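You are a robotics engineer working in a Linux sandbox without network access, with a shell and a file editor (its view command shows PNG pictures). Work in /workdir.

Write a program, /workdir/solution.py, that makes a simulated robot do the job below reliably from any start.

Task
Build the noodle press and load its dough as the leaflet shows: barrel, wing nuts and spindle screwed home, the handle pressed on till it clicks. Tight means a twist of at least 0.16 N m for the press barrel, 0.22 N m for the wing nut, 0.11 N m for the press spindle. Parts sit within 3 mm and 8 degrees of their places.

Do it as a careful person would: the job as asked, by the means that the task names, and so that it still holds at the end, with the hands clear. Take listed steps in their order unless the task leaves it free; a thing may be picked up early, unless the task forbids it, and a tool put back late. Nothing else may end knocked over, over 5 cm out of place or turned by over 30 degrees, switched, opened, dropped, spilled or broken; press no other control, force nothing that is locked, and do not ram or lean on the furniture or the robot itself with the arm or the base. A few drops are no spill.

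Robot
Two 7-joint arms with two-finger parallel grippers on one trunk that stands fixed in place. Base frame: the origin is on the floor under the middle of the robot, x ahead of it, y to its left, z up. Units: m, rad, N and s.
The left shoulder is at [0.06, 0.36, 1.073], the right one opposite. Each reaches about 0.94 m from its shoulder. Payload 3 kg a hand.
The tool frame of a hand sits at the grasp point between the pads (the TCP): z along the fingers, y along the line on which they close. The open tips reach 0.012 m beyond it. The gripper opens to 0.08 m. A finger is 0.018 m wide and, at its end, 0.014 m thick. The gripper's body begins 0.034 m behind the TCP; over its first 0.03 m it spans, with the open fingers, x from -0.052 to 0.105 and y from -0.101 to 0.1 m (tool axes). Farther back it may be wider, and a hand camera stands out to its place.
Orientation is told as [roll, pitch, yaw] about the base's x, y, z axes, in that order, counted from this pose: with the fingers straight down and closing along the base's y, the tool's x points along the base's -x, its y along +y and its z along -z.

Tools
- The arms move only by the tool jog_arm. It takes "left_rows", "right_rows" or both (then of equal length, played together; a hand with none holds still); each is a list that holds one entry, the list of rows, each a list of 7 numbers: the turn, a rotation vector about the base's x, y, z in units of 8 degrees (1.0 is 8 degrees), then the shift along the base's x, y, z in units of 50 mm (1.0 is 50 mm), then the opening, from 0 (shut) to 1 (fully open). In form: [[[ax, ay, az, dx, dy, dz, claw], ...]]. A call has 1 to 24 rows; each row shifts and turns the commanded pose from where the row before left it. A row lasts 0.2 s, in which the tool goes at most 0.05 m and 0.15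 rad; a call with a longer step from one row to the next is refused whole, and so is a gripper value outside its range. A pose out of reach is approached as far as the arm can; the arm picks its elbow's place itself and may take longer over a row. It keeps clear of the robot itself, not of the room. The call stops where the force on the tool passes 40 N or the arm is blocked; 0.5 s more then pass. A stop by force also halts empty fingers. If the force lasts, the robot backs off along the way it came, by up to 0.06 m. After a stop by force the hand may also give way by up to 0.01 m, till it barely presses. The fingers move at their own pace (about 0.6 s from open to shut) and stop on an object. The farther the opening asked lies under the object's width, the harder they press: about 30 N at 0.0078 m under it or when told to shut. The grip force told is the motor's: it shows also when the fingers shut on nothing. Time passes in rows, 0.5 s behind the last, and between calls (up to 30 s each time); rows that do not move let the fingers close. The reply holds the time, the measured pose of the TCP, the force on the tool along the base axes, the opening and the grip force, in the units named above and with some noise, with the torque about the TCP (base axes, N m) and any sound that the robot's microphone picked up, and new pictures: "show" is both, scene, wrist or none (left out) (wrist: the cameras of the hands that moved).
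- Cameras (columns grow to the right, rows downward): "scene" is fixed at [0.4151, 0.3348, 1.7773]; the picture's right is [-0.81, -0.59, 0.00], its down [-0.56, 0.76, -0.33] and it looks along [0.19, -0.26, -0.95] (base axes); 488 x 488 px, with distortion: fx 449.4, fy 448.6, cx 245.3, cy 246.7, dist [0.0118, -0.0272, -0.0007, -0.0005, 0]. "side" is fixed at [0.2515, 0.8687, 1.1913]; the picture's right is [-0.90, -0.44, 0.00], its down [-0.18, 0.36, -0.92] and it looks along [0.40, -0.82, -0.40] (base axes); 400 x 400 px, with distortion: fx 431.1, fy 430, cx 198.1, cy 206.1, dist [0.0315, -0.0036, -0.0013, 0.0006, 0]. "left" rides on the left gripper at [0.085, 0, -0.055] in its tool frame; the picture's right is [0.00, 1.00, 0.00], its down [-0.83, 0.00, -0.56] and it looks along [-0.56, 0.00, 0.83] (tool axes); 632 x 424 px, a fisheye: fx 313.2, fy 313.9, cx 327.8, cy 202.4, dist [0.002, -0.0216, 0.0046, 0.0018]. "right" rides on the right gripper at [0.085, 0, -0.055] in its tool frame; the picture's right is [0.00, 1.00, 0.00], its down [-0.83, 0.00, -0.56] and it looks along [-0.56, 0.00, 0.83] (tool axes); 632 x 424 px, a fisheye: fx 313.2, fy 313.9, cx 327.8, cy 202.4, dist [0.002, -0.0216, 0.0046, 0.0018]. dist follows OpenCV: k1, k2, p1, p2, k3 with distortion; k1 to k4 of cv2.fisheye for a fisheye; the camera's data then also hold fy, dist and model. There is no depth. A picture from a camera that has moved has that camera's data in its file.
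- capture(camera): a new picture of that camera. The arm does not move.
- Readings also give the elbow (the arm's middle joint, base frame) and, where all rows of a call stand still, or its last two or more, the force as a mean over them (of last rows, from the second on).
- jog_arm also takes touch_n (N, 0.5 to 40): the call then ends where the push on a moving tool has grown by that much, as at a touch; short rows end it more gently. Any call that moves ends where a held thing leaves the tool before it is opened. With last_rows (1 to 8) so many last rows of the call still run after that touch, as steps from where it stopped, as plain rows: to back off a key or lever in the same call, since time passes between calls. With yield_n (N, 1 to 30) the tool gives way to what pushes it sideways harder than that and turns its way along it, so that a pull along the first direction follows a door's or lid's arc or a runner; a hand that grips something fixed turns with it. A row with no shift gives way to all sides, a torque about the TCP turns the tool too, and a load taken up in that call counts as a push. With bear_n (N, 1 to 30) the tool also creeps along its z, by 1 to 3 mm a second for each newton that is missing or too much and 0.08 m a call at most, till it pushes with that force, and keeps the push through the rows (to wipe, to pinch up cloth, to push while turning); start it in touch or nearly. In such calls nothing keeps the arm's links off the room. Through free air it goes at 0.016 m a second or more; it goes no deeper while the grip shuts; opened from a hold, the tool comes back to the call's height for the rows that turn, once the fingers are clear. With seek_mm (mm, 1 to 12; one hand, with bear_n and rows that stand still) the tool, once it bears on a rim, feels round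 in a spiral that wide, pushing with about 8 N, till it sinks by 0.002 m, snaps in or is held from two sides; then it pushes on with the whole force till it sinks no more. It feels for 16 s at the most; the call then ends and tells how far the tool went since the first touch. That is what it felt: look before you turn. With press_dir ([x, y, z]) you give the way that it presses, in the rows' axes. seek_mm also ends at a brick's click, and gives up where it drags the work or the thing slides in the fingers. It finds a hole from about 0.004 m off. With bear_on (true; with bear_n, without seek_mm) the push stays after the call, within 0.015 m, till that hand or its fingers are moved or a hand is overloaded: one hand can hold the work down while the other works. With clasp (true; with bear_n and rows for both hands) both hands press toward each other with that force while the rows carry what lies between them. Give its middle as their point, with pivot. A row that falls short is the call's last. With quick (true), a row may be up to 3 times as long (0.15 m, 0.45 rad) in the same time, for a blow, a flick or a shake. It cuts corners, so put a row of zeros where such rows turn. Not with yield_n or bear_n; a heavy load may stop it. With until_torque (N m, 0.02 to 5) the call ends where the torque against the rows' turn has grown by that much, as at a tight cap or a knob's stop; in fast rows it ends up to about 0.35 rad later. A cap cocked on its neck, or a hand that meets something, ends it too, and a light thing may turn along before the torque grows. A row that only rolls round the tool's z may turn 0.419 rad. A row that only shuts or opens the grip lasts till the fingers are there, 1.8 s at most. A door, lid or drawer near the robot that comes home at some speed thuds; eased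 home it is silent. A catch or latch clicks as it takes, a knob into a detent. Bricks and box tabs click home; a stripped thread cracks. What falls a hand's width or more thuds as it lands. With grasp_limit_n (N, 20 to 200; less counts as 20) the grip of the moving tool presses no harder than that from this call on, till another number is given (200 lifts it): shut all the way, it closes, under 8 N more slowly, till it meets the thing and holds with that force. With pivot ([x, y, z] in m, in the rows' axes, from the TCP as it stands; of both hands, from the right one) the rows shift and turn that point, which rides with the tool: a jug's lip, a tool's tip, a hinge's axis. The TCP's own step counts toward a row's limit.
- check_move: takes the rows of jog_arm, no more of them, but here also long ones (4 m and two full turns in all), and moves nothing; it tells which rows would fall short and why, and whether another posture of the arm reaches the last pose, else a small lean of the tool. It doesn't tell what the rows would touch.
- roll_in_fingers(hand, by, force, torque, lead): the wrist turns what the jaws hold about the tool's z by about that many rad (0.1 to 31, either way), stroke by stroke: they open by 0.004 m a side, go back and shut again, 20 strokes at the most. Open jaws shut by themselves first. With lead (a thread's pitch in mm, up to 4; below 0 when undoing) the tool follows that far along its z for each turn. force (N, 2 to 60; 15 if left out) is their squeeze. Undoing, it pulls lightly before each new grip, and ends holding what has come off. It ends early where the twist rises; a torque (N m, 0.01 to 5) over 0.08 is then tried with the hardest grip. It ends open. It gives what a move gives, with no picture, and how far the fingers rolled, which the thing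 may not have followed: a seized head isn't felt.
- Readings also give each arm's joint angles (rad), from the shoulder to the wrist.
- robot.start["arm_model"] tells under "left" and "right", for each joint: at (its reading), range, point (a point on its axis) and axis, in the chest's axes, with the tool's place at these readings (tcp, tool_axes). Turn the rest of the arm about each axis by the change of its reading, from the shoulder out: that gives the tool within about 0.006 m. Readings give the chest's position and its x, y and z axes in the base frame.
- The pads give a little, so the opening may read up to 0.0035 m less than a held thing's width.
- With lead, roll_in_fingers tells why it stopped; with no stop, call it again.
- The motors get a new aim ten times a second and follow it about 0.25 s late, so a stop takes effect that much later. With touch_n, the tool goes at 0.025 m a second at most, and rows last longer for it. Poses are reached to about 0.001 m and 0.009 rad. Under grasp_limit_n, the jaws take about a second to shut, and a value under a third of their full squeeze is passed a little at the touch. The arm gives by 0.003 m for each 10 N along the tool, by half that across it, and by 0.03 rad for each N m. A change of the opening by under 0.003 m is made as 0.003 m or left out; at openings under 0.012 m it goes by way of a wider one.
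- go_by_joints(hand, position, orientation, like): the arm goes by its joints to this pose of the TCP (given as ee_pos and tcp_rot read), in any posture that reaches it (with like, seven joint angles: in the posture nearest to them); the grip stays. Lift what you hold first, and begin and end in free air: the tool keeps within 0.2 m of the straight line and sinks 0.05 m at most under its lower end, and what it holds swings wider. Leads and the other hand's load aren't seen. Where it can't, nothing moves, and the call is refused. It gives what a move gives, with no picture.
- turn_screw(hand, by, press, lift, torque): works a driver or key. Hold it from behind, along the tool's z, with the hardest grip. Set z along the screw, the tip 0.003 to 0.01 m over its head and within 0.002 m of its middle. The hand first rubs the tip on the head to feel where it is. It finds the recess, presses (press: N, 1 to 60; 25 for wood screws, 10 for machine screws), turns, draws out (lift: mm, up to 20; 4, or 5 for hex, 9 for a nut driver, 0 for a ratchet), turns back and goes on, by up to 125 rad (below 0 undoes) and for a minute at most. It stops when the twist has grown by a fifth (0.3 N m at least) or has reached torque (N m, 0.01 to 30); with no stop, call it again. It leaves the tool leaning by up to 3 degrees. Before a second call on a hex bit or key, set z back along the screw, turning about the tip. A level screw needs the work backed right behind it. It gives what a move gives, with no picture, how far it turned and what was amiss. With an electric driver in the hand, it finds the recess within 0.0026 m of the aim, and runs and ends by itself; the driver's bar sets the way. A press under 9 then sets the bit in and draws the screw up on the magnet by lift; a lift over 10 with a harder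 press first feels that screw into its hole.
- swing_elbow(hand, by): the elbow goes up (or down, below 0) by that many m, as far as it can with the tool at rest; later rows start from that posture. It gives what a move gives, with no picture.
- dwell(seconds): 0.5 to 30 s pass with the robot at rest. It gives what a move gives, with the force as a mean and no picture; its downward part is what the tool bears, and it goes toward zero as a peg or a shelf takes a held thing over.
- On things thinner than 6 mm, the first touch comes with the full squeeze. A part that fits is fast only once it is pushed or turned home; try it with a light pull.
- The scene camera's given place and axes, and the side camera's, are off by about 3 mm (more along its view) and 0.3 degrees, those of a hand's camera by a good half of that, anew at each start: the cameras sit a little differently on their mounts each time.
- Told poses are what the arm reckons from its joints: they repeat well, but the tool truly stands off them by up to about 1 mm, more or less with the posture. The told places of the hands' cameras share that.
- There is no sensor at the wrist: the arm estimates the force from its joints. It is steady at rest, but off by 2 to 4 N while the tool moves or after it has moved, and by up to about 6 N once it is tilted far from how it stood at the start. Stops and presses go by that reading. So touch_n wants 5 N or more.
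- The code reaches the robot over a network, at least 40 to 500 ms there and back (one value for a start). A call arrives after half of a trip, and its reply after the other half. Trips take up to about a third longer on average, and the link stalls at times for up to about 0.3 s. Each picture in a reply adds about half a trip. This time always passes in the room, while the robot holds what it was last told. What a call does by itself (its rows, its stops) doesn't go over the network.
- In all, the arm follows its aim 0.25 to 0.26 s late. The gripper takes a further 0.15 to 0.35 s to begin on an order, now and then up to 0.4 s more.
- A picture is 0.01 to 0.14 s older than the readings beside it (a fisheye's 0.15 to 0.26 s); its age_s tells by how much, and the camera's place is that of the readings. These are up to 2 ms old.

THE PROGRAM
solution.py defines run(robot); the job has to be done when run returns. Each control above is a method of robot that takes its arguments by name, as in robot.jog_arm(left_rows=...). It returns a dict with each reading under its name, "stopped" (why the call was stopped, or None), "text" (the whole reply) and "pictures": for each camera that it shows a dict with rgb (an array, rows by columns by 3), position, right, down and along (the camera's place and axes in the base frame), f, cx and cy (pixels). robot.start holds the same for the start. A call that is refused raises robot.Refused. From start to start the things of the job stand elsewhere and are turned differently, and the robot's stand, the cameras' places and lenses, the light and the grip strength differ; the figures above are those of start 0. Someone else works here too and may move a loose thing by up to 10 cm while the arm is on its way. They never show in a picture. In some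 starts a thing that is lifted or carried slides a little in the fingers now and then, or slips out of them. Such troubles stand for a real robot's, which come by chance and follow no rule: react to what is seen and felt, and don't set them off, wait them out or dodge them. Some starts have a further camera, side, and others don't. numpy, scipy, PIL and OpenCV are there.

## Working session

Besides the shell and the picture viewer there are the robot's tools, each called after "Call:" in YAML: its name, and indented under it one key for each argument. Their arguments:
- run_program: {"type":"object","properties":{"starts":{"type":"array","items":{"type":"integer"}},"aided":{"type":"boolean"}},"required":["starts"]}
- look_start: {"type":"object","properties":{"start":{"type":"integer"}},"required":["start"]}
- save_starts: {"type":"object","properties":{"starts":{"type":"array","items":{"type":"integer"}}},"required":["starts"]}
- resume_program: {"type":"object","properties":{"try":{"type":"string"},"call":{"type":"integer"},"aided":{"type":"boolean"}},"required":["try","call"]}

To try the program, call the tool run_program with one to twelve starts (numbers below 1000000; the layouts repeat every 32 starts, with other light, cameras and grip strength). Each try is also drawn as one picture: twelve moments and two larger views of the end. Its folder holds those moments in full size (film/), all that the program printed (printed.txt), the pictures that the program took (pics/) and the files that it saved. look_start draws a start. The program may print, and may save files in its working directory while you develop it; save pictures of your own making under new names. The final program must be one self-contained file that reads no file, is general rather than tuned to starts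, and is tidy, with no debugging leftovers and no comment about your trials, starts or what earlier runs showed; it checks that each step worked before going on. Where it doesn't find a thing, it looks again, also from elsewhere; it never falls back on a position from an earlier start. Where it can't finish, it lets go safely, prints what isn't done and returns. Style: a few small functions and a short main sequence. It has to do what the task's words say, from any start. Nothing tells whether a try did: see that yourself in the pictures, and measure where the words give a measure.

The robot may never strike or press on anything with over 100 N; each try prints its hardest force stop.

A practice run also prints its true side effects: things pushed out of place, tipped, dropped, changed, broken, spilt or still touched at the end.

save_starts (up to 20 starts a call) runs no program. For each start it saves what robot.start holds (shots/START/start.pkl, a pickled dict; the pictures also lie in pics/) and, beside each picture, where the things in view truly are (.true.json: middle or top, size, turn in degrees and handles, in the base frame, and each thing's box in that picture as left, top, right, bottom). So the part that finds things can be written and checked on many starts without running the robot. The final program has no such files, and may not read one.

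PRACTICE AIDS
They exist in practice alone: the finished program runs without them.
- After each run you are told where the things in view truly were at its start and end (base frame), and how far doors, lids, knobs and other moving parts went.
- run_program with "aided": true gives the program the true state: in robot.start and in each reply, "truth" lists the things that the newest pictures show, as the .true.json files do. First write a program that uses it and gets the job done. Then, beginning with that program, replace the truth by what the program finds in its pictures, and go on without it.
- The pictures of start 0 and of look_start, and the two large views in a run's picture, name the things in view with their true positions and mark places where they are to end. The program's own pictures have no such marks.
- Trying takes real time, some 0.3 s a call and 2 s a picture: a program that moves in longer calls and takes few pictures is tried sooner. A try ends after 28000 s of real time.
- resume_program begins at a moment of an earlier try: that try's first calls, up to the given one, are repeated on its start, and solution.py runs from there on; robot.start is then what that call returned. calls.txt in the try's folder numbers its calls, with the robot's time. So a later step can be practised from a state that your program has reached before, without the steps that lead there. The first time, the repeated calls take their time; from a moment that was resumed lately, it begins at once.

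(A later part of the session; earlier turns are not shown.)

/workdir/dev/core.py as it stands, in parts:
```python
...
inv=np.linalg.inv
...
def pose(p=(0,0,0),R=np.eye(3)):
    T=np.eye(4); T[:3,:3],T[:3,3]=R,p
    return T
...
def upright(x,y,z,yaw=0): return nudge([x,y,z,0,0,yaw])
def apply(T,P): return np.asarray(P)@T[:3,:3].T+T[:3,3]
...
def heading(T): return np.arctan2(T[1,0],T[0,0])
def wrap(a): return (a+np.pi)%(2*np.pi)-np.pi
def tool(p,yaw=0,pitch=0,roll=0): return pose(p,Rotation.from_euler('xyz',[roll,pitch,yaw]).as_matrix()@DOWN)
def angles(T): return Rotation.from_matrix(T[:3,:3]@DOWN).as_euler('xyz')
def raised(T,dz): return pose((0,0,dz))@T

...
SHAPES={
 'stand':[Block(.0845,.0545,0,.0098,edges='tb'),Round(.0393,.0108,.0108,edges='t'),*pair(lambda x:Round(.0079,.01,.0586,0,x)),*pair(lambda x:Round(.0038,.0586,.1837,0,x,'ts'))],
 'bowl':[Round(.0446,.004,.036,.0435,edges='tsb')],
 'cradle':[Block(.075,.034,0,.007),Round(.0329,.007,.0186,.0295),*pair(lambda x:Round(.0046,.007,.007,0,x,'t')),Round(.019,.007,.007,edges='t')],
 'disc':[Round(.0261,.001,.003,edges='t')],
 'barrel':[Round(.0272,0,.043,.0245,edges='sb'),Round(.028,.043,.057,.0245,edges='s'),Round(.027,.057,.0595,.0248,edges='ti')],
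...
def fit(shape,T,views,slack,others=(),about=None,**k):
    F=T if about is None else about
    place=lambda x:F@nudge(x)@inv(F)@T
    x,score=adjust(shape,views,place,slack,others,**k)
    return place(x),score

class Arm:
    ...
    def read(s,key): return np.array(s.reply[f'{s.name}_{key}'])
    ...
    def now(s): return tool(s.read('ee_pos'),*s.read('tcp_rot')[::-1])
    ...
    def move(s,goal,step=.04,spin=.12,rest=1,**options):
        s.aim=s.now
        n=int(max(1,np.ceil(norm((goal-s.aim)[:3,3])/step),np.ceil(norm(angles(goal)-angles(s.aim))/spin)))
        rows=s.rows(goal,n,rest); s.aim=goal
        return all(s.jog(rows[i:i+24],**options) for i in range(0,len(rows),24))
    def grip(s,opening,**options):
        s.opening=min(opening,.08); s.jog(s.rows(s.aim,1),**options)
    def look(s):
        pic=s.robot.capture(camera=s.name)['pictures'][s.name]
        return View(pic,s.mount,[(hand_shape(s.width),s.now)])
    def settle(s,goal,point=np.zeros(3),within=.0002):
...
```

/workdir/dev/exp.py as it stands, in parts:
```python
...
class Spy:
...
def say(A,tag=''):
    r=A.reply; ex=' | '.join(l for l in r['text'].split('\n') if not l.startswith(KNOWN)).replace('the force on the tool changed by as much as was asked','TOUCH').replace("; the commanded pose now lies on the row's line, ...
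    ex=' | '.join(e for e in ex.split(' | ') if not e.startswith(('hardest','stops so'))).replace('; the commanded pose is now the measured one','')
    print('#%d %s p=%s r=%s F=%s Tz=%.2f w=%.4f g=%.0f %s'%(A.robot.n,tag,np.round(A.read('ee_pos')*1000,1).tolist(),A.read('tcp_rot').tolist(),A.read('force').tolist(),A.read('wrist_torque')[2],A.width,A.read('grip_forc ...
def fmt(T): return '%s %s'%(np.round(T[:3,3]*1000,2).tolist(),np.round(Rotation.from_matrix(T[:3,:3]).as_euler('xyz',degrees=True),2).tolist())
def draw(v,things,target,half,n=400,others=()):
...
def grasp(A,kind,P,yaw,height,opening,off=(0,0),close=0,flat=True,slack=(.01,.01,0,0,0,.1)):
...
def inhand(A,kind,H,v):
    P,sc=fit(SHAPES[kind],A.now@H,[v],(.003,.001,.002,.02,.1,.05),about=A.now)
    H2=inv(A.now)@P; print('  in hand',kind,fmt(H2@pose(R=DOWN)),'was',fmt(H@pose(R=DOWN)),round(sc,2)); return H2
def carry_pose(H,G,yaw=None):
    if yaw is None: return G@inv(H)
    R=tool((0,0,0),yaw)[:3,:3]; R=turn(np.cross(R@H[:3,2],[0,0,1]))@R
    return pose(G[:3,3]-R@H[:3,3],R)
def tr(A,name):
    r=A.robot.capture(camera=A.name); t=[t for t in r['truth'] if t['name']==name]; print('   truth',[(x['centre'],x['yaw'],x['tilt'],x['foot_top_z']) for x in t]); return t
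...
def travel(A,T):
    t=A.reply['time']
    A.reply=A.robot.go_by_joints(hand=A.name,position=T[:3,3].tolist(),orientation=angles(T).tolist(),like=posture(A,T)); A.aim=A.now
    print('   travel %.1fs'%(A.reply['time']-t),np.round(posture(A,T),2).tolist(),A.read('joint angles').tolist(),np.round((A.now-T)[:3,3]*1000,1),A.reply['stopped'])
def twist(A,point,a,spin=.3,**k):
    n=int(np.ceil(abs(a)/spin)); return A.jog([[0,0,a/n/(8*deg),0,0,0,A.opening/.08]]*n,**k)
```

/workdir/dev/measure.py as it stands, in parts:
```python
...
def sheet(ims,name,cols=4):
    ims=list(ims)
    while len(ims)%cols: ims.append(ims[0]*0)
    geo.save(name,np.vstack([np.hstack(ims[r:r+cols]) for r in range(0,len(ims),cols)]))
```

Call:
resume_program:
  try: "runs/016_start5"
  call: 369
  aided: true

```text
start 5: the program ran to its end; ended at 577 s after 24 calls; force stops 0; side effects: none; picture: runs/017_start5/film.png
truly, at the start (base frame, m): press stand middle [0.526, 0.063, 0.832], turned -95.0 degrees; noodle bowl middle [0.505, 0.41, 0.762], turned -90.0 degrees; barrel cradle middle [0.402, 0.374, 0.762], turned -90.0 degrees; noodle disc middle [0.403, 0.246, 0.755], turned -90.0 degrees; press piston middle [0.4, -0.285, 0.758], turned -90.0 degrees; press bridge middle [0.488, 0.496, 0.749], turned -176.0 degrees; dough lump middle [0.4, -0.117, 0.756], turned -90.0 degrees; spacer tube middle [0.595, -0.11, 0.789], turned -90.0 degrees; dough lump middle [0.4, -0.192, 0.756], turned -90.0 degrees; spacer tube middle [0.595, -0.165, 0.789], turned -90.0 degrees; press barrel middle [0.5, 0.275, 0.774], turned -90.0 degrees; wing nut middle [0.49, -0.115, 0.754], turned -90.0 degrees; wing nut middle [0.49, -0.28, 0.754], turned -90.0 degrees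; press spindle middle [0.515, -0.205, 0.782], turned -90.0 degrees; press handle middle [0.595, -0.255, 0.753], turned -90.0 degrees; red tray middle [0.495, -0.2, 0.755], turned -90.0 degrees
truly, at the end (base frame, m): press stand middle [0.527, 0.062, 0.832], turned -96.0 degrees; noodle bowl middle [0.527, 0.063, 0.77], turned -94.0 degrees; barrel cradle middle [0.527, 0.061, 0.809], turned -96.0 degrees; press piston middle [0.526, 0.062, 0.85], turned -44.0 degrees; press bridge middle [0.527, 0.062, 0.907], turned 85.0 degrees; dough lump middle [0.4, -0.117, 0.756], turned -90.0 degrees; spacer tube middle [0.532, 0.122, 0.853], turned -96.0 degrees; spacer tube middle [0.521, 0.003, 0.853], turned -96.0 degrees; press barrel middle [0.527, 0.061, 0.842], turned -133.0 degrees; wing nut middle [0.521, 0.003, 0.923], turned -33.0 degrees; wing nut middle [0.49, -0.28, 0.754], turned -90.0 degrees; press spindle middle [0.515, -0.205, 0.782], turned -90.0 degrees; press handle middle [0.595, -0.255, 0.753], turned -90.0 degrees; red tray middle [0.495, -0.2, 0.755], turned -90.0 degrees; blue tray middle [0.488, 0.335, 0.746], turned -90.0 degrees; leaflet middle [0.83, 0.04, 0.873], turned -97.0 degrees
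#1 step p=[521.6, 3.5, 930.2] r=[-0.012, 0.03, 1.032] F=[0.5, -0.2, -1.9] Tz=-0.04 w=0.0160 g=29 
#2 step p=[521.7, 3.4, 930.2] r=[-0.012, 0.03, 0.93] F=[-0.5, 0.3, -1.7] Tz=-0.04 w=0.0160 g=30 
#3 step p=[521.8, 3.4, 930.2] r=[-0.012, 0.029, 0.826] F=[-0.4, -0.8, -2.1] Tz=-0.12 w=0.0160 g=30 
#4 step p=[521.8, 3.3, 930.1] r=[-0.012, 0.03, 0.733] F=[-0.4, -0.1, -2.6] Tz=-0.06 w=0.0160 g=31 
#5 step p=[521.9, 3.3, 930.1] r=[-0.012, 0.03, 0.632] F=[0.1, 0.1, -1.7] Tz=-0.09 w=0.0160 g=30 
#6 step p=[521.9, 3.2, 930.1] r=[-0.012, 0.03, 0.528] F=[0.2, -0.1, -1.3] Tz=0.10 w=0.0160 g=30 
#7 step p=[522.0, 3.1, 930.1] r=[-0.012, 0.03, 0.431] F=[-0.5, 0.3, -0.7] Tz=0.08 w=0.0160 g=30 
#8 step p=[522.0, 3.0, 930.1] r=[-0.012, 0.029, 0.328] F=[0.0, 0.2, -0.9] Tz=0.20 w=0.0160 g=30 
   truth [([0.521, 0.003, 0.924], 19.0, 0, [0.913, 0.934]), ([0.49, -0.28, 0.754], -90.0, 0, [0.744, 0.765])]
#12 regrip p=[520.4, 2.0, 928.8] r=[0.0, 0.002, 0.328] F=[-0.2, -2.8, -1.0] Tz=-0.13 w=0.0160 g=30 
#13 turn p=[520.4, 2.5, 928.7] r=[0.003, 0.001, -0.393] F=[0.2, -0.6, -0.8] Tz=0.03 w=0.0160 g=30 stopped in row 6 (right hand): the torque grew by the amount asked
   truth [([0.521, 0.003, 0.923], -22.0, 0, [0.913, 0.934]), ([0.49, -0.28, 0.754], -90.0, 0, [0.744, 0.765])]
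#15 step p=[520.4, 2.5, 928.7] r=[0.004, 0.002, -0.422] F=[0.1, 0.5, -1.0] Tz=-0.01 w=0.0160 g=30 
#16 step p=[520.4, 2.5, 928.7] r=[0.003, 0.002, -0.454] F=[-0.8, 0.2, -1.2] Tz=-0.14 w=0.0160 g=30 
#17 step p=[520.5, 2.6, 928.8] r=[0.004, 0.002, -0.484] F=[-0.2, 0.2, -1.2] Tz=-0.15 w=0.0160 g=30 
#18 step p=[520.5, 2.6, 928.7] r=[0.003, 0.002, -0.513] F=[-0.5, 0.1, -1.4] Tz=-0.16 w=0.0160 g=30 
#19 step p=[520.5, 2.6, 928.7] r=[0.003, 0.002, -0.544] F=[-0.4, 0.0, -2.2] Tz=-0.10 w=0.0160 g=30 
#20 step p=[520.6, 2.6, 928.7] r=[0.003, 0.002, -0.574] F=[-0.2, 0.4, -2.1] Tz=-0.20 w=0.0160 g=30 
   truth [([0.521, 0.003, 0.923], -33.0, 0, [0.913, 0.934]), ([0.49, -0.28, 0.754], -90.0, 0, [0.744, 0.765])]
```

```bash
cd /workdir; cat runs/017_start5/printed.txt | cut -c1-150 | head -70; tail -1 runs/017_start5/calls.txt
```

```text
#1 step p=[521.6, 3.5, 930.2] r=[-0.012, 0.03, 1.032] F=[0.5, -0.2, -1.9] Tz=-0.04 w=0.0160 g=29 
#2 step p=[521.7, 3.4, 930.2] r=[-0.012, 0.03, 0.93] F=[-0.5, 0.3, -1.7] Tz=-0.04 w=0.0160 g=30 
#3 step p=[521.8, 3.4, 930.2] r=[-0.012, 0.029, 0.826] F=[-0.4, -0.8, -2.1] Tz=-0.12 w=0.0160 g=30 
#4 step p=[521.8, 3.3, 930.1] r=[-0.012, 0.03, 0.733] F=[-0.4, -0.1, -2.6] Tz=-0.06 w=0.0160 g=31 
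#5 step p=[521.9, 3.3, 930.1] r=[-0.012, 0.03, 0.632] F=[0.1, 0.1, -1.7] Tz=-0.09 w=0.0160 g=30 
#6 step p=[521.9, 3.2, 930.1] r=[-0.012, 0.03, 0.528] F=[0.2, -0.1, -1.3] Tz=0.10 w=0.0160 g=30 
#7 step p=[522.0, 3.1, 930.1] r=[-0.012, 0.03, 0.431] F=[-0.5, 0.3, -0.7] Tz=0.08 w=0.0160 g=30 
#8 step p=[522.0, 3.0, 930.1] r=[-0.012, 0.029, 0.328] F=[0.0, 0.2, -0.9] Tz=0.20 w=0.0160 g=30 
   truth [([0.521, 0.003, 0.924], 19.0, 0, [0.913, 0.934]), ([0.49, -0.28, 0.754], -90.0, 0, [0.744, 0.765])]
#12 regrip p=[520.4, 2.0, 928.8] r=[0.0, 0.002, 0.328] F=[-0.2, -2.8, -1.0] Tz=-0.13 w=0.0160 g=30 
#13 turn p=[520.4, 2.5, 928.7] r=[0.003, 0.001, -0.393] F=[0.2, -0.6, -0.8] Tz=0.03 w=0.0160 g=30 stopped in row 6 (right hand): the torque grew by th
   truth [([0.521, 0.003, 0.923], -22.0, 0, [0.913, 0.934]), ([0.49, -0.28, 0.754], -90.0, 0, [0.744, 0.765])]
#15 step p=[520.4, 2.5, 928.7] r=[0.004, 0.002, -0.422] F=[0.1, 0.5, -1.0] Tz=-0.01 w=0.0160 g=30 
#16 step p=[520.4, 2.5, 928.7] r=[0.003, 0.002, -0.454] F=[-0.8, 0.2, -1.2] Tz=-0.14 w=0.0160 g=30 
#17 step p=[520.5, 2.6, 928.8] r=[0.004, 0.002, -0.484] F=[-0.2, 0.2, -1.2] Tz=-0.15 w=0.0160 g=30 
#18 step p=[520.5, 2.6, 928.7] r=[0.003, 0.002, -0.513] F=[-0.5, 0.1, -1.4] Tz=-0.16 w=0.0160 g=30 
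#19 step p=[520.5, 2.6, 928.7] r=[0.003, 0.002, -0.544] F=[-0.4, 0.0, -2.2] Tz=-0.10 w=0.0160 g=30 
#20 step p=[520.6, 2.6, 928.7] r=[0.003, 0.002, -0.574] F=[-0.2, 0.4, -2.1] Tz=-0.20 w=0.0160 g=30 
   truth [([0.521, 0.003, 0.923], -33.0, 0, [0.913, 0.934]), ([0.49, -0.28, 0.754], -90.0, 0, [0.744, 0.765])]
393 576.9 s capture
```

```bash
cd /workdir
cat > solution.py <<'EOF'
import sys; sys.path.insert(0,'/workdir/dev')
from exp import *
def run(robot):
    robot=Spy(robot); L=Arm(robot,'left'); R=Arm(robot,'right'); ims=[]
    SL,S,L.mount,R.mount=pickle.load(open('/workdir/dev/state014.pkl','rb')); sy=heading(S)
    L.grip(.066); L.move(tool((.5262,.063,.868),sy+36*deg),spin=.3); L.grip(0); say(L,'regrip'); tr(L,'press barrel')
    for k in range(22):
        twist(L,None,-.05,.05); say(L,'step'); 
        if k%2: tr(L,'press barrel')
    tr(L,'press stand')
    L.grip(.066); say(L,'open')
EOF
```

```text
(no output)
```

Call:
resume_program:
  try: "runs/009_start5"
  call: 154
  aided: true

```text
start 5: the program crashed; ended at 239 s after 2 calls; force stops 0; side effects: none; picture: runs/018_start5/film.png
truly, at the start (base frame, m): press stand middle [0.526, 0.063, 0.832], turned -95.0 degrees; noodle bowl middle [0.505, 0.41, 0.762], turned -90.0 degrees; barrel cradle middle [0.402, 0.374, 0.762], turned -90.0 degrees; noodle disc middle [0.403, 0.246, 0.755], turned -90.0 degrees; press piston middle [0.4, -0.285, 0.758], turned -90.0 degrees; press bridge middle [0.488, 0.496, 0.749], turned -176.0 degrees; dough lump middle [0.4, -0.117, 0.756], turned -90.0 degrees; spacer tube middle [0.595, -0.11, 0.789], turned -90.0 degrees; dough lump middle [0.4, -0.192, 0.756], turned -90.0 degrees; spacer tube middle [0.595, -0.165,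 0.789], turned -90.0 degrees; press barrel middle [0.5, 0.275, 0.774], turned -90.0 degrees; wing nut middle [0.49, -0.115, 0.754], turned -90.0 degrees; wing nut middle [0.49, -0.28, 0.754], turned -90.0 degrees; press spindle middle [0.515, -0.205, 0.782], turned -90.0 degrees; press handle middle [0.595, -0.255, 0.753], turned -90.0 degrees; red tray middle [0.495, -0.2, 0.755], turned -90.0 degrees
truly, at the end (base frame, m): press stand middle [0.526, 0.063, 0.832], turned -95.0 degrees; noodle bowl middle [0.526, 0.063, 0.77], turned -94.0 degrees; barrel cradle middle [0.526, 0.063, 0.809], turned -95.0 degrees; press piston middle [0.4, -0.285, 0.758], turned -90.0 degrees; press bridge middle [0.488, 0.496, 0.749], turned -176.0 degrees; dough lump middle [0.4, -0.117, 0.756], turned -90.0 degrees; spacer tube middle [0.595, -0.11, 0.789], turned -90.0 degrees; dough lump middle [0.4, -0.192, 0.756], turned -90.0 degrees; spacer tube middle [0.595, -0.165, 0.789], turned -90.0 degrees; press barrel middle [0.526, 0.063, 0.842], turned -132.0 degrees; wing nut middle [0.49, -0.115, 0.754], turned -90.0 degrees; wing nut middle [0.49, -0.28, 0.754], turned -90.0 degrees; press spindle middle [0.515, -0.205, 0.782], turned -90.0 degrees; press handle middle [0.595, -0.255, 0.753], turned -90.0 degrees; red tray middle [0.495, -0.2, 0.755], turned -90.0 degrees; leaflet middle [0.83, 0.04, 0.873], turned -97.0 degrees
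Traceback (most recent call last):
  File "solution.py", line 6, in run
    L.grip(.066); L.move(tool((.5262,.063,.868),sy+36*deg),spin=.3); L.grip(0); say(L,'regrip'); tr(L,'press barrel')
                  ~~~~~~^^^^^^^^^^^^^^^^^^^^^^^^^^^^^^^^^^^^^^^^^^^
  File "/workdir/dev/core.py", line 186, in move
    return all(s.jog(rows[i:i+24],**options) for i in range(0,len(rows),24))
  File "/workdir/dev/core.py", line 186, in <genexpr>
    return all(s.jog(rows[i:i+24],**options) for i in range(0,len(rows),24))
               ~~~~~^^^^^^^^^^^^^^^^^^^^^^^^
  File "/workdir/dev/core.py", line 179, in jog
    s.reply=s.robot.jog_arm(**{s.name+'_rows':[rows]},**options)
            ~~~~~~~~~~~~~~~^^^^^^^^^^^^^^^^^^^^^^^^^^^^^^^^^^^^^
  File "/workdir/dev/exp.py", line 8, in call
    r=getattr(s.r,f)(**k); s.n+=1; s.log.append((f,k,{a:b for a,b in r.items() if a!='pictures'})); pickle.dump(s.log,open('log.pkl','wb')); return r
Refused: row 1 steps farther than a row can; nothing moved
```

```bash
cd /workdir; sed -i 's/sy+36\*deg),spin=.3)/sy+36*deg))/' solution.py
```

```text
(no output)
```

Call:
resume_program:
  try: "runs/009_start5"
  call: 154
  aided: true

```text
start 5: the program ran to its end; ended at 266 s after 39 calls; force stops 0; side effects: none; picture: runs/019_start5/film.png
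truly, at the start (base frame, m): press stand middle [0.526, 0.063, 0.832], turned -95.0 degrees; noodle bowl middle [0.505, 0.41, 0.762], turned -90.0 degrees; barrel cradle middle [0.402, 0.374, 0.762], turned -90.0 degrees; noodle disc middle [0.403, 0.246, 0.755], turned -90.0 degrees; press piston middle [0.4, -0.285, 0.758], turned -90.0 degrees; press bridge middle [0.488, 0.496, 0.749], turned -176.0 degrees; dough lump middle [0.4, -0.117, 0.756], turned -90.0 degrees; spacer tube middle [0.595, -0.11, 0.789], turned -90.0 degrees; dough lump middle [0.4, -0.192, 0.756], turned -90.0 degrees; spacer tube middle [0.595, -0.165, 0.789], turned -90.0 degrees; press barrel middle [0.5, 0.275, 0.774], turned -90.0 degrees; wing nut middle [0.49, -0.115, 0.754], turned -90.0 degrees; wing nut middle [0.49, -0.28, 0.754], turned -90.0 degrees; press spindle middle [0.515, -0.205, 0.782], turned -90.0 degrees; press handle middle [0.595, -0.255, 0.753], turned -90.0 degrees; red tray middle [0.495, -0.2, 0.755], turned -90.0 degrees
truly, at the end (base frame, m): press stand middle [0.526, 0.063, 0.832], turned -95.0 degrees; noodle bowl middle [0.526, 0.063, 0.77], turned -94.0 degrees; barrel cradle middle [0.526, 0.063, 0.809], turned -96.0 degrees; press piston middle [0.4, -0.285, 0.758], turned -90.0 degrees; press bridge middle [0.488, 0.496, 0.749], turned -176.0 degrees; dough lump middle [0.4, -0.117, 0.756], turned -90.0 degrees; spacer tube middle [0.595, -0.11, 0.789], turned -90.0 degrees; dough lump middle [0.4, -0.192, 0.756], turned -90.0 degrees; spacer tube middle [0.595, -0.165, 0.789], turned -90.0 degrees; press barrel middle [0.526, 0.063, 0.842], turned -137.0 degrees; wing nut middle [0.49, -0.115, 0.754], turned -90.0 degrees; wing nut middle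 [0.49, -0.28, 0.754], turned -90.0 degrees; press spindle middle [0.515, -0.205, 0.782], turned -90.0 degrees; press handle middle [0.595, -0.255, 0.753], turned -90.0 degrees; red tray middle [0.495, -0.2, 0.755], turned -90.0 degrees; leaflet middle [0.83, 0.04, 0.873], turned -97.0 degrees
, -136.0, 0, [0.812, 0.872])]
#11 step p=[525.8, 62.6, 867.6] r=[-0.002, 0.0, -1.269] F=[-2.5, 1.1, -1.1] Tz=0.64 w=0.0568 g=30 
#12 step p=[525.8, 62.6, 867.6] r=[-0.002, 0.0, -1.321] F=[-1.7, 0.9, -1.5] Tz=0.36 w=0.0568 g=30 
   truth [([0.526, 0.063, 0.842], -136.0, 0, [0.812, 0.872])]
#14 step p=[525.8, 62.7, 867.6] r=[-0.002, 0.0, -1.376] F=[-2.8, 1.5, 0.9] Tz=0.36 w=0.0568 g=30 
#15 step p=[525.8, 62.8, 867.6] r=[-0.002, 0.0, -1.424] F=[-0.5, 1.1, 1.2] Tz=0.36 w=0.0565 g=29 
   truth [([0.526, 0.063, 0.842], -136.0, 0, [0.812, 0.872])]
#17 step p=[525.8, 62.7, 867.7] r=[-0.002, 0.0, -1.48] F=[-1.8, 0.9, 1.1] Tz=0.18 w=0.0560 g=30 
#18 step p=[525.8, 62.5, 867.7] r=[0.0, 0.0, -1.531] F=[0.4, 1.1, 1.8] Tz=0.03 w=0.0558 g=30 
   truth [([0.526, 0.063, 0.842], -136.0, 0, [0.812, 0.872])]
#20 step p=[525.8, 62.7, 867.7] r=[-0.002, 0.0, -1.581] F=[0.2, 1.7, 0.4] Tz=0.09 w=0.0550 g=29 
#21 step p=[525.8, 62.9, 867.7] r=[-0.002, 0.0, -1.605] F=[0.1, -0.6, 1.0] Tz=0.93 w=0.0550 g=29 
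   truth [([0.526, 0.063, 0.842], -136.0, 0, [0.812, 0.872])]
#23 step p=[525.8, 62.8, 867.7] r=[-0.002, -0.002, -1.66] F=[-0.1, -0.4, 2.1] Tz=0.90 w=0.0558 g=30 
#24 step p=[525.8, 62.9, 867.8] r=[-0.002, -0.002, -1.712] F=[-1.7, 1.8, 0.6] Tz=0.69 w=0.0560 g=30 
   truth [([0.526, 0.063, 0.842], -137.0, 0, [0.812, 0.872])]
#26 step p=[525.9, 62.7, 867.8] r=[-0.002, 0.0, -1.764] F=[-3.1, 3.3, -0.4] Tz=0.62 w=0.0565 g=30 
#27 step p=[525.7, 62.8, 867.8] r=[0.0, 0.001, -1.813] F=[-1.5, -1.0, -0.3] Tz=0.52 w=0.0568 g=30 
   truth [([0.526, 0.063, 0.842], -137.0, 0, [0.812, 0.872])]
#29 step p=[525.7, 62.6, 867.9] r=[0.0, 0.0, -1.873] F=[0.0, 0.7, -0.7] Tz=0.51 w=0.0568 g=31 
#30 step p=[525.8, 62.7, 867.9] r=[0.0, 0.0, -1.923] F=[-1.8, 1.0, 2.2] Tz=0.43 w=0.0568 g=30 
   truth [([0.526, 0.063, 0.842], -137.0, 0, [0.812, 0.872])]
#32 step p=[525.8, 62.7, 867.9] r=[0.0, 0.0, -1.978] F=[-0.3, 0.5, 0.5] Tz=0.24 w=0.0565 g=30 
#33 step p=[525.7, 62.6, 867.9] r=[0.0, 0.0, -2.028] F=[-0.3, 0.1, 1.6] Tz=0.18 w=0.0560 g=30 
   truth [([0.526, 0.063, 0.842], -137.0, 0, [0.812, 0.872])]
#35 step p=[525.7, 62.6, 868.0] r=[0.0, 0.002, -2.078] F=[-0.2, 1.5, 1.7] Tz=0.10 w=0.0555 g=30 
#36 step p=[525.8, 62.7, 868.0] r=[0.0, 0.002, -2.129] F=[-1.2, 1.6, -0.6] Tz=0.28 w=0.0550 g=29 
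   truth [([0.526, 0.063, 0.842], -137.0, 0, [0.812, 0.872])]
   truth [([0.526, 0.063, 0.832], -95.0, 0, [0.74, 0.924])]
#39 open p=[525.8, 62.7, 868.0] r=[0.0, 0.002, -2.138] F=[-2.3, 1.0, -0.7] Tz=0.01 w=0.0660 g=0
```

```bash
cd /workdir; cat runs/019_start5/printed.txt | cut -c1-150 | head -12
```

```text
#3 regrip p=[525.7, 62.5, 867.6] r=[0.005, 0.002, -1.034] F=[-1.0, 1.8, 0.4] Tz=0.07 w=0.0555 g=30 
   truth [([0.526, 0.063, 0.842], -132.0, 0, [0.812, 0.872])]
#5 step p=[525.9, 62.4, 867.6] r=[0.004, 0.002, -1.067] F=[-1.3, 1.0, 1.5] Tz=0.56 w=0.0553 g=30 
#6 step p=[525.9, 62.4, 867.6] r=[0.003, 0.0, -1.108] F=[-2.0, 0.0, 1.4] Tz=0.94 w=0.0555 g=30 
   truth [([0.526, 0.063, 0.842], -136.0, 0, [0.812, 0.872])]
#8 step p=[525.8, 62.4, 867.6] r=[0.0, -0.002, -1.161] F=[-1.4, -0.1, -1.1] Tz=0.84 w=0.0560 g=30 
#9 step p=[525.8, 62.6, 867.6] r=[-0.002, 0.0, -1.218] F=[0.0, 0.7, -0.3] Tz=0.63 w=0.0565 g=30 
   truth [([0.526, 0.063, 0.842], -136.0, 0, [0.812, 0.872])]
#11 step p=[525.8, 62.6, 867.6] r=[-0.002, 0.0, -1.269] F=[-2.5, 1.1, -1.1] Tz=0.64 w=0.0568 g=30 
#12 step p=[525.8, 62.6, 867.6] r=[-0.002, 0.0, -1.321] F=[-1.7, 0.9, -1.5] Tz=0.36 w=0.0568 g=30 
   truth [([0.526, 0.063, 0.842], -136.0, 0, [0.812, 0.872])]
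#14 step p=[525.8, 62.7, 867.6] r=[-0.002, 0.0, -1.376] F=[-2.8, 1.5, 0.9] Tz=0.36 w=0.0568 g=30 
```

```bash
cd /workdir
cat > solution.py <<'EOF'
import sys; sys.path.insert(0,'/workdir/dev')
from exp import *
def run(robot):
    robot=Spy(robot); L=Arm(robot,'left'); R=Arm(robot,'right'); ims=[]
    SL,S,L.mount,R.mount=pickle.load(open('/workdir/dev/state014.pkl','rb')); sy=heading(S)
    R.opening=0
    for k in range(14):
        z=R.now[2,3]; y=angles(R.now)[2]; R.grip(.046); twist(R,None,np.pi,.4); R.move(tool((.5207,.0028,z),y+np.pi)); R.grip(0)
        ok=twist(R,None,-np.pi,.15,bear_n=3,until_torque=.55); say(R,'turn'); t=tr(R,'wing nut')
        if not ok: break
    for k in range(24):
        twist(R,None,-.04,.04); say(R,'step')
        if k%3==2: tr(R,'wing nut')
    tr(R,'press stand')
    R.grip(.046); R.move(raised(R.now,.04)); ims.append(draw(R.look(),[],apply(S,[.06,0,.18]),.04))
    measure.sheet(ims,'t.png',1)
EOF
```

```text
(no output)
```

Call:
resume_program:
  try: "runs/017_start5"
  call: 389
  aided: true

```text
start 5: the program ran to its end; ended at 731 s after 102 calls; force stops 0; side effects: none; picture: runs/020_start5/film.png
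truly, at the start (base frame, m): press stand middle [0.526, 0.063, 0.832], turned -95.0 degrees; noodle bowl middle [0.505, 0.41, 0.762], turned -90.0 degrees; barrel cradle middle [0.402, 0.374, 0.762], turned -90.0 degrees; noodle disc middle [0.403, 0.246, 0.755], turned -90.0 degrees; press piston middle [0.4, -0.285, 0.758], turned -90.0 degrees; press bridge middle [0.488, 0.496, 0.749], turned -176.0 degrees; dough lump middle [0.4, -0.117, 0.756], turned -90.0 degrees; spacer tube middle [0.595, -0.11, 0.789], turned -90.0 degrees; dough lump middle [0.4, -0.192, 0.756], turned -90.0 degrees; spacer tube middle [0.595, -0.165, 0.789], turned -90.0 degrees; press barrel middle [0.5, 0.275, 0.774], turned -90.0 degrees; wing nut middle [0.49, -0.115, 0.754], turned -90.0 degrees; wing nut middle [0.49, -0.28, 0.754], turned -90.0 degrees; press spindle middle [0.515, -0.205, 0.782], turned -90.0 degrees; press handle middle [0.595, -0.255, 0.753], turned -90.0 degrees; red tray middle [0.495, -0.2, 0.755], turned -90.0 degrees
truly, at the end (base frame, m): press stand middle [0.406, 0.007, 0.832], turned -44.0 degrees; noodle bowl middle [0.406, 0.008, 0.77], turned -51.0 degrees; barrel cradle middle [0.407, 0.006, 0.809], turned -44.0 degrees; press piston middle [0.406, 0.006, 0.85], turned 2.0 degrees; press bridge middle [0.406, 0.006, 0.907], turned 136.0 degrees; dough lump middle [0.403, -0.166, 0.756], turned -82.0 degrees; spacer tube middle [0.364, 0.048, 0.853], turned -45.0 degrees; spacer tube middle [0.45, -0.035, 0.853], turned -45.0 degrees; press barrel middle [0.407, 0.006, 0.842], turned -81.0 degrees; wing nut middle [0.45, -0.035, 0.919], turned 97.0 degrees; wing nut middle [0.518, -0.314, 0.754], turned -81.0 degrees; press spindle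 middle [0.533, -0.239, 0.782], turned -76.0 degrees; press handle middle [0.619, -0.273, 0.753], turned -81.0 degrees; red tray middle [0.512, -0.238, 0.755], turned -80.0 degrees; blue tray middle [0.488, 0.335, 0.746], turned -90.0 degrees; leaflet middle [0.83, 0.04, 0.873], turned -97.0 degrees
.4, 9.8] Tz=1.78 w=0.0000 g=23 
#76 step p=[535.5, -8.6, 872.2] r=[-0.025, 0.023, -0.756] F=[14.3, -15.5, 12.9] Tz=1.99 w=0.0000 g=23 
#77 step p=[536.2, -8.5, 872.1] r=[-0.033, 0.023, -0.791] F=[15.4, -14.8, 13.0] Tz=1.95 w=0.0000 g=24 
   truth [([0.442, -0.052, 0.928], 12.0, 4, [0.917, 0.94]), ([0.518, -0.314, 0.754], -81.0, 0, [0.744, 0.765])]
#79 step p=[536.8, -9.2, 873.0] r=[-0.033, 0.022, -0.835] F=[15.6, -14.9, 15.3] Tz=1.94 w=0.0000 g=23 
#80 step p=[536.1, -8.8, 873.4] r=[-0.035, 0.028, -0.871] F=[15.7, -17.7, 16.8] Tz=1.97 w=0.0000 g=23 
#81 step p=[535.7, -9.1, 874.0] r=[-0.04, 0.031, -0.909] F=[16.6, -17.6, 17.1] Tz=2.15 w=0.0000 g=23 
   truth [([0.437, -0.044, 0.931], 13.0, 6, [0.919, 0.943]), ([0.518, -0.314, 0.754], -81.0, 0, [0.744, 0.765])]
#83 step p=[534.8, -9.3, 874.1] r=[-0.043, 0.033, -0.946] F=[14.0, -17.7, 17.4] Tz=2.21 w=0.0000 g=24 
#84 step p=[533.5, -8.6, 873.3] r=[-0.044, 0.035, -0.988] F=[10.6, -19.0, 15.9] Tz=2.12 w=0.0000 g=23 
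#85 step p=[533.7, -8.8, 872.9] r=[-0.037, 0.031, -1.035] F=[9.8, -17.4, 16.3] Tz=1.99 w=0.0000 g=23 
   truth [([0.428, -0.031, 0.94], 13.0, 10, [0.927, 0.953]), ([0.518, -0.314, 0.754], -81.0, 0, [0.744, 0.765])]
#87 step p=[533.7, -8.5, 872.2] r=[-0.039, 0.026, -1.073] F=[8.4, -17.5, 15.1] Tz=1.88 w=0.0000 g=23 
#88 step p=[532.6, -6.3, 868.6] r=[-0.028, 0.019, -1.129] F=[7.1, -11.7, 8.7] Tz=1.26 w=0.0000 g=23 
#89 step p=[532.1, -6.3, 868.5] r=[-0.021, 0.016, -1.172] F=[5.2, -12.1, 6.9] Tz=1.18 w=0.0000 g=23 
   truth [([0.416, -0.016, 0.949], 14.0, 15, [0.935, 0.963]), ([0.518, -0.314, 0.754], -81.0, 0, [0.744, 0.765])]
#91 step p=[531.6, -5.6, 865.6] r=[-0.016, 0.004, -1.225] F=[7.7, -7.3, 1.3] Tz=0.56 w=0.0000 g=24 
#92 step p=[531.0, -6.3, 866.8] r=[-0.014, 0.009, -1.255] F=[4.3, -11.3, 4.7] Tz=0.94 w=0.0000 g=24 
#93 step p=[530.9, -6.3, 866.6] r=[-0.018, 0.014, -1.293] F=[2.7, -11.6, 3.6] Tz=0.92 w=0.0000 g=24 
   truth [([0.411, -0.007, 0.949], 16.0, 16, [0.935, 0.964]), ([0.518, -0.314, 0.754], -81.0, 0, [0.744, 0.765])]
#95 step p=[530.8, -5.5, 864.9] r=[-0.016, 0.003, -1.346] F=[4.1, -9.2, 2.4] Tz=0.71 w=0.0000 g=23 
#96 step p=[531.0, -6.5, 866.1] r=[-0.01, 0.007, -1.376] F=[3.0, -11.1, 3.4] Tz=0.97 w=0.0000 g=23 
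#97 step p=[531.5, -6.5, 866.2] r=[-0.018, 0.007, -1.415] F=[4.1, -10.5, 3.2] Tz=1.00 w=0.0000 g=23 
   truth [([0.41, 0.003, 0.949], 21.0, 16, [0.935, 0.964]), ([0.518, -0.314, 0.754], -81.0, 0, [0.744, 0.765])]
   truth [([0.386, 0.026, 0.85], -44.0, 16, [0.738, 0.962])]
```

```bash
cd /workdir; cat runs/020_start5/printed.txt | cut -c1-150 | head -32;  tail -1 runs/020_start5/calls.txt
```

```text
#5 turn p=[521.9, 1.9, 927.5] r=[0.0, 0.002, -0.584] F=[0.3, -2.6, 3.6] Tz=0.05 w=0.0160 g=30 
   truth [([0.521, 0.003, 0.923], 148.0, 0, [0.912, 0.933]), ([0.49, -0.28, 0.754], -90.0, 0, [0.744, 0.765])]
#11 turn p=[521.7, 1.9, 926.5] r=[0.002, -0.002, -0.593] F=[1.3, -1.2, 2.0] Tz=0.08 w=0.0160 g=30 
   truth [([0.521, 0.003, 0.922], -32.0, 0, [0.912, 0.933]), ([0.49, -0.28, 0.754], -90.0, 0, [0.744, 0.765])]
#17 turn p=[521.8, 1.7, 925.8] r=[0.007, -0.006, -0.604] F=[1.0, -4.3, 2.4] Tz=0.04 w=0.0160 g=30 
   truth [([0.521, 0.003, 0.922], 148.0, 0, [0.911, 0.932]), ([0.49, -0.28, 0.754], -90.0, 0, [0.744, 0.765])]
#23 turn p=[521.9, 1.8, 925.1] r=[0.0, -0.002, -0.609] F=[0.7, -3.6, 4.2] Tz=-0.02 w=0.0160 g=29 
   truth [([0.521, 0.003, 0.921], -31.0, 0, [0.91, 0.931]), ([0.49, -0.28, 0.754], -90.0, 0, [0.744, 0.765])]
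#29 turn p=[521.4, 2.3, 924.8] r=[-0.004, -0.004, -0.614] F=[-0.4, -0.6, 2.6] Tz=-0.06 w=0.0160 g=29 
   truth [([0.521, 0.002, 0.92], 149.0, 0, [0.91, 0.931]), ([0.49, -0.28, 0.754], -90.0, 0, [0.744, 0.765])]
#35 turn p=[521.8, 1.7, 923.7] r=[0.002, -0.005, -0.616] F=[2.6, -3.6, 1.7] Tz=-0.10 w=0.0160 g=30 
   truth [([0.521, 0.002, 0.92], -30.0, 0, [0.909, 0.93]), ([0.49, -0.28, 0.754], -90.0, 0, [0.744, 0.765])]
#41 turn p=[521.8, 2.0, 922.3] r=[0.0, -0.005, -0.622] F=[-2.6, -3.2, 3.4] Tz=-0.04 w=0.0160 g=30 
   truth [([0.521, 0.002, 0.919], 152.0, 0, [0.909, 0.93]), ([0.49, -0.28, 0.754], -90.0, 0, [0.744, 0.765])]
#47 turn p=[518.0, 3.0, 919.6] r=[0.004, -0.005, -0.633] F=[3.0, -3.5, 0.2] Tz=0.05 w=0.0000 g=24 
   truth [([0.498, 0.022, 0.919], -170.0, 0, [0.909, 0.93]), ([0.49, -0.28, 0.754], -90.0, 0, [0.744, 0.765])]
#53 turn p=[520.3, 3.4, 900.1] r=[0.004, 0.003, -0.644] F=[-1.3, -1.1, -0.7] Tz=0.04 w=0.0000 g=23 
   truth [([0.491, 0.02, 0.919], -152.0, 0, [0.909, 0.93]), ([0.49, -0.28, 0.754], -90.0, 0, [0.744, 0.765])]
#59 turn p=[520.5, 3.0, 888.9] r=[-0.004, -0.002, -0.649] F=[0.4, 0.1, -1.4] Tz=-0.14 w=0.0000 g=24 
   truth [([0.48, 0.007, 0.919], 69.0, 0, [0.908, 0.929]), ([0.49, -0.28, 0.754], -90.0, 0, [0.744, 0.765])]
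#65 turn p=[528.4, -1.7, 864.2] r=[0.004, -0.005, -0.471] F=[0.6, -0.5, -0.6] Tz=-0.06 w=0.0000 g=23 stopped in row 21 (right hand): the torque grew b
   truth [([0.451, -0.066, 0.918], 11.0, 0, [0.908, 0.929]), ([0.518, -0.314, 0.754], -81.0, 0, [0.744, 0.765])]
#67 step p=[530.5, -4.1, 864.6] r=[0.0, -0.008, -0.511] F=[3.8, -3.3, -0.9] Tz=0.46 w=0.0000 g=24 
#68 step p=[532.1, -5.5, 864.8] r=[0.0, 0.0, -0.543] F=[7.6, -5.2, -1.9] Tz=0.89 w=0.0000 g=23 
#69 step p=[532.8, -6.2, 866.1] r=[0.002, 0.002, -0.572] F=[11.1, -8.1, 0.2] Tz=1.15 w=0.0000 g=24 
   truth [([0.449, -0.064, 0.92], 11.0, 1, [0.909, 0.93]), ([0.518, -0.314, 0.754], -81.0, 0, [0.744, 0.765])]
#71 step p=[534.1, -7.2, 866.8] r=[-0.002, 0.009, -0.605] F=[10.5, -10.5, 2.5] Tz=1.27 w=0.0000 g=23 
#72 step p=[534.1, -7.7, 868.0] r=[-0.007, 0.01, -0.639] F=[12.0, -12.5, 6.6] Tz=1.56 w=0.0000 g=23 
#73 step p=[534.7, -8.3, 869.3] r=[-0.014, 0.012, -0.677] F=[12.8, -13.5, 6.7] Tz=1.63 w=0.0000 g=23 
   truth [([0.446, -0.059, 0.924], 11.0, 2, [0.913, 0.935]), ([0.518, -0.314, 0.754], -81.0, 0, [0.744, 0.765])]
#75 step p=[535.2, -8.5, 870.7] r=[-0.021, 0.016, -0.719] F=[12.2, -15.4, 9.8] Tz=1.78 w=0.0000 g=23 
#76 step p=[535.5, -8.6, 872.2] r=[-0.025, 0.023, -0.756] F=[14.3, -15.5, 12.9] Tz=1.99 w=0.0000 g=23 
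491 730.5 s capture
```

```bash
cd /workdir
cat >> dev/exp.py <<'EOF'
def screw(A,name,xy,yaw,sweep,opening,pitch,limit=.55,n=40):
    z=A.now[2,3]; total=0
    for k in range(n):
        m=int(np.ceil(sweep/.14)); y0=angles(A.now)[2]; feed=pitch*sweep/2/np.pi
        A.move(tool((*xy,z-feed),wrap(yaw-sweep)),spin=.14,until_torque=limit); say(A,'turn'); total+=wrap(y0-angles(A.now)[2]-1)+1; tr(A,name)
        if A.reply['stopped']: break
        z-=feed; A.grip(opening); twist(A,None,sweep,.4); A.move(tool((*xy,z),yaw)); A.grip(0)
        if A.width<.01: break
    print('total',total/deg)
EOF
cat > solution.py <<'EOF'
import sys; sys.path.insert(0,'/workdir/dev')
from exp import *
def run(robot):
    robot=Spy(robot); L=Arm(robot,'left'); R=Arm(robot,'right'); ims=[]
    SL,S,L.mount,R.mount=pickle.load(open('/workdir/dev/state014.pkl','rb')); sy=heading(S)
    built=[(SHAPES[k],S@pose((x,0,z))) for k,x,z in (('bowl',0,.012),('cradle',0,.06),('barrel',0,.072),('spacer',-.06,.068),('spacer',.06,.068),('bridge',0,.158))]
    def look_both(A,kind,H,S):
        v=A.look(); H=inhand(A,kind,H,v)
        S2,sc=fit(SHAPES['stand'],S,[v],(.003,.003,0,0,0,.02),[(SHAPES[kind],A.now@H)]+built); print('  stand',fmt(S2),round(sc,2))
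        ims.append(draw(v,[(SHAPES[kind],A.now@H),(SHAPES['stand'],S2)]+built,A.now[:3,3]-[0,0,.02],.06))
        return H,S2
    travel(R,tool((.49,-.115,1.0),90*deg))
    H=grasp(R,'nut',upright(.49,-.115,.744,90*deg),90*deg,.017,.03)
    y=150*deg; x=.06
    travel(R,carry_pose(H,S@pose((x,0,.235)),y)); R.move(carry_pose(H,S@pose((x,0,.205)),y),rest=2); H,S2=look_both(R,'nut',H,S)
    R.settle(carry_pose(H,S2@pose((x,0,.188)),y),H[:3,3]); R.move(raised(R.aim,-.022),step=.002,touch_n=5); say(R,'thread'); print(fmt(inv(S)@R.now@H)); tr(R,'wing nut')
    screw(R,'wing nut',(R.now@H)[:2,3],y,np.pi-1e-3,.046,.00125,n=15)
    for k in range(12):
        twist(R,None,-.04,.04); say(R,'step')
        if k%3==2: tr(R,'wing nut')
        if R.read('wrist_torque')[2]>.9: break
    tr(R,'press stand')
    R.grip(.046); R.move(raised(R.now,.04)); ims.append(draw(R.look(),[],apply(S,[.06,0,.18]),.04)); R.move(raised(R.now,.06))
    travel(R,tool((.515,-.205,1.0),30*deg))
    H=grasp(R,'spindle',upright(.515,-.205,.744),30*deg,.062,.042)
    y=130*deg
    travel(R,carry_pose(H,S@pose((0,0,.235)),y)); R.move(carry_pose(H,S@pose((0,0,.205)),y),rest=2); H,S2=look_both(R,'spindle',H,S)
    R.settle(carry_pose(H,S2@pose((0,0,.182)),y),H[:3,3]); R.move(raised(R.aim,-.045),step=.002,touch_n=5); say(R,'thread'); print(fmt(inv(S)@R.now@H)); tr(R,'press spindle')
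    pickle.dump((S2,H),open('/workdir/dev/state021.pkl','wb'))
    measure.sheet(ims,'t.png',3)
EOF
```

```text
(no output)
```

Call:
resume_program:
  try: "runs/015_start5"
  call: 326
  aided: true

```text
start 5: the program ran to its end; ended at 729 s after 143 calls; force stops 0; side effects: press spindle is still touched; picture: runs/021_start5/film.png
truly, at the start (base frame, m): press stand middle [0.526, 0.063, 0.832], turned -95.0 degrees; noodle bowl middle [0.505, 0.41, 0.762], turned -90.0 degrees; barrel cradle middle [0.402, 0.374, 0.762], turned -90.0 degrees; noodle disc middle [0.403, 0.246, 0.755], turned -90.0 degrees; press piston middle [0.4, -0.285, 0.758], turned -90.0 degrees; press bridge middle [0.488, 0.496, 0.749], turned -176.0 degrees; dough lump middle [0.4, -0.117, 0.756], turned -90.0 degrees; spacer tube middle [0.595, -0.11, 0.789], turned -90.0 degrees; dough lump middle [0.4, -0.192, 0.756], turned -90.0 degrees; spacer tube middle [0.595, -0.165, 0.789], turned -90.0 degrees; press barrel middle [0.5, 0.275, 0.774], turned -90.0 degrees; wing nut middle [0.49, -0.115, 0.754], turned -90.0 degrees; wing nut middle [0.49, -0.28, 0.754], turned -90.0 degrees; press spindle middle [0.515, -0.205, 0.782], turned -90.0 degrees; press handle middle [0.595, -0.255, 0.753], turned -90.0 degrees; red tray middle [0.495, -0.2, 0.755], turned -90.0 degrees
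truly, at the end (base frame, m): press stand middle [0.526, 0.062, 0.832], turned -96.0 degrees; noodle bowl middle [0.526, 0.062, 0.77], turned -95.0 degrees; barrel cradle middle [0.527, 0.061, 0.809], turned -96.0 degrees; press piston middle [0.526, 0.062, 0.85], turned -44.0 degrees; press bridge middle [0.527, 0.061, 0.907], turned 84.0 degrees; dough lump middle [0.4, -0.117, 0.756], turned -90.0 degrees; spacer tube middle [0.532, 0.122, 0.853], turned -96.0 degrees; spacer tube middle [0.52, 0.002, 0.853], turned -96.0 degrees; press barrel middle [0.527, 0.061, 0.842], turned -133.0 degrees; wing nut middle [0.52, 0.002, 0.918], turned -69.0 degrees; wing nut middle [0.49, -0.28, 0.754], turned -90.0 degrees; press spindle middle [0.527, 0.061, 0.938], turned 11.0 degrees; press handle middle [0.595, -0.255, 0.753], turned -90.0 degrees; blue tray middle [0.488, 0.335, 0.746], turned -90.0 degrees; leaflet middle [0.83, 0.04, 0.873], turned -97.0 degrees; red tray middle [0.495, -0.2, 0.755], turned -90.0 degrees
0.002, -0.002, 1.707] F=[-0.2, -1.1, -1.4] Tz=0.38 w=0.0160 g=30 
#101 step p=[520.6, 2.7, 925.2] r=[-0.002, -0.002, 1.67] F=[-0.3, -0.9, -1.2] Tz=0.45 w=0.0160 g=30 
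   truth [([0.52, 0.003, 0.918], -51.0, 0, [0.908, 0.929]), ([0.49, -0.28, 0.754], -90.0, 0, [0.744, 0.765])]
#103 step p=[520.6, 2.6, 925.2] r=[0.0, -0.002, 1.627] F=[-0.3, -1.5, -1.6] Tz=0.65 w=0.0160 g=30 
#104 step p=[520.6, 2.6, 925.2] r=[-0.002, -0.004, 1.588] F=[-0.7, -0.5, -1.4] Tz=0.68 w=0.0160 g=30 
#105 step p=[520.6, 2.6, 925.2] r=[0.0, -0.003, 1.552] F=[0.2, -0.5, -1.8] Tz=0.62 w=0.0160 g=30 
   truth [([0.52, 0.003, 0.918], -57.0, 0, [0.908, 0.929]), ([0.49, -0.28, 0.754], -90.0, 0, [0.744, 0.765])]
#107 step p=[520.7, 2.5, 925.2] r=[-0.002, -0.005, 1.508] F=[-0.2, 0.5, -1.4] Tz=0.80 w=0.0163 g=29 
#108 step p=[520.7, 2.5, 925.2] r=[0.002, -0.002, 1.47] F=[0.7, -0.7, -1.0] Tz=0.61 w=0.0163 g=30 
#109 step p=[520.7, 2.5, 925.2] r=[-0.002, -0.006, 1.435] F=[-0.4, -0.8, -1.1] Tz=0.89 w=0.0163 g=30 
   truth [([0.52, 0.003, 0.918], -63.0, 0, [0.908, 0.929]), ([0.49, -0.28, 0.754], -90.0, 0, [0.744, 0.765])]
#111 step p=[520.7, 2.5, 925.2] r=[-0.002, -0.005, 1.398] F=[0.7, -1.1, -0.8] Tz=0.80 w=0.0163 g=30 
#112 step p=[520.7, 2.5, 925.2] r=[0.0, -0.003, 1.356] F=[0.7, -1.0, -1.3] Tz=0.87 w=0.0165 g=30 
#113 step p=[520.7, 2.4, 925.2] r=[-0.002, -0.003, 1.321] F=[0.0, -0.5, -1.6] Tz=0.90 w=0.0165 g=30 
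   truth [([0.52, 0.003, 0.918], -69.0, 0, [0.908, 0.929]), ([0.49, -0.28, 0.754], -90.0, 0, [0.744, 0.765])]
   truth [([0.526, 0.062, 0.832], -96.0, 0, [0.74, 0.924])]
   travel 1.7s [0.33, -0.11, 0.0, 2.39, 0.0, 0.86, -0.2] [0.325, -0.108, 0.002, 2.393, 0.0, 0.853, -0.194] [ 0.  -0.4  0. ] None
spindle at [516.79, -204.43, 744.0] [0.0, 0.0, -0.0] 0.5
#132 gripped p=[516.8, -204.6, 805.9] r=[0.002, 0.007, 0.524] F=[0.3, -0.3, -1.0] Tz=0.29 w=0.0267 g=30 
#133 lifted p=[516.2, -204.9, 1029.9] r=[0.002, 0.007, 0.524] F=[-0.9, 0.0, -2.1] Tz=0.02 w=0.0267 g=30 
   travel 2.6s [0.74, 0.27, 0.0, 1.79, 0.0, 1.07, -1.53] [0.724, 0.274, 0.014, 1.794, -0.017, 1.073, -1.517] [ 0.   0.3 -0. ] None
  in hand spindle [0.24, 0.69, 63.03] [0.02, 0.42, 30.02] was [-0.51, 0.03, 61.9] [-0.1, -0.4, 30.02] 0.49
  stand [526.8, 61.9, 740.01] [0.04, 0.05, -95.8] 0.8
#142 thread p=[526.5, 61.7, 963.7] r=[-0.003, -0.005, 2.274] F=[-3.1, -1.0, -2.6] Tz=0.05 w=0.0265 g=30 stopped in row 12 (right hand): TOUCH
[0.85, -0.54, 160.66] [0.03, 0.12, -164.33]
   truth [([0.527, 0.061, 0.938], 11.0, 0, [0.9, 0.976])]
```

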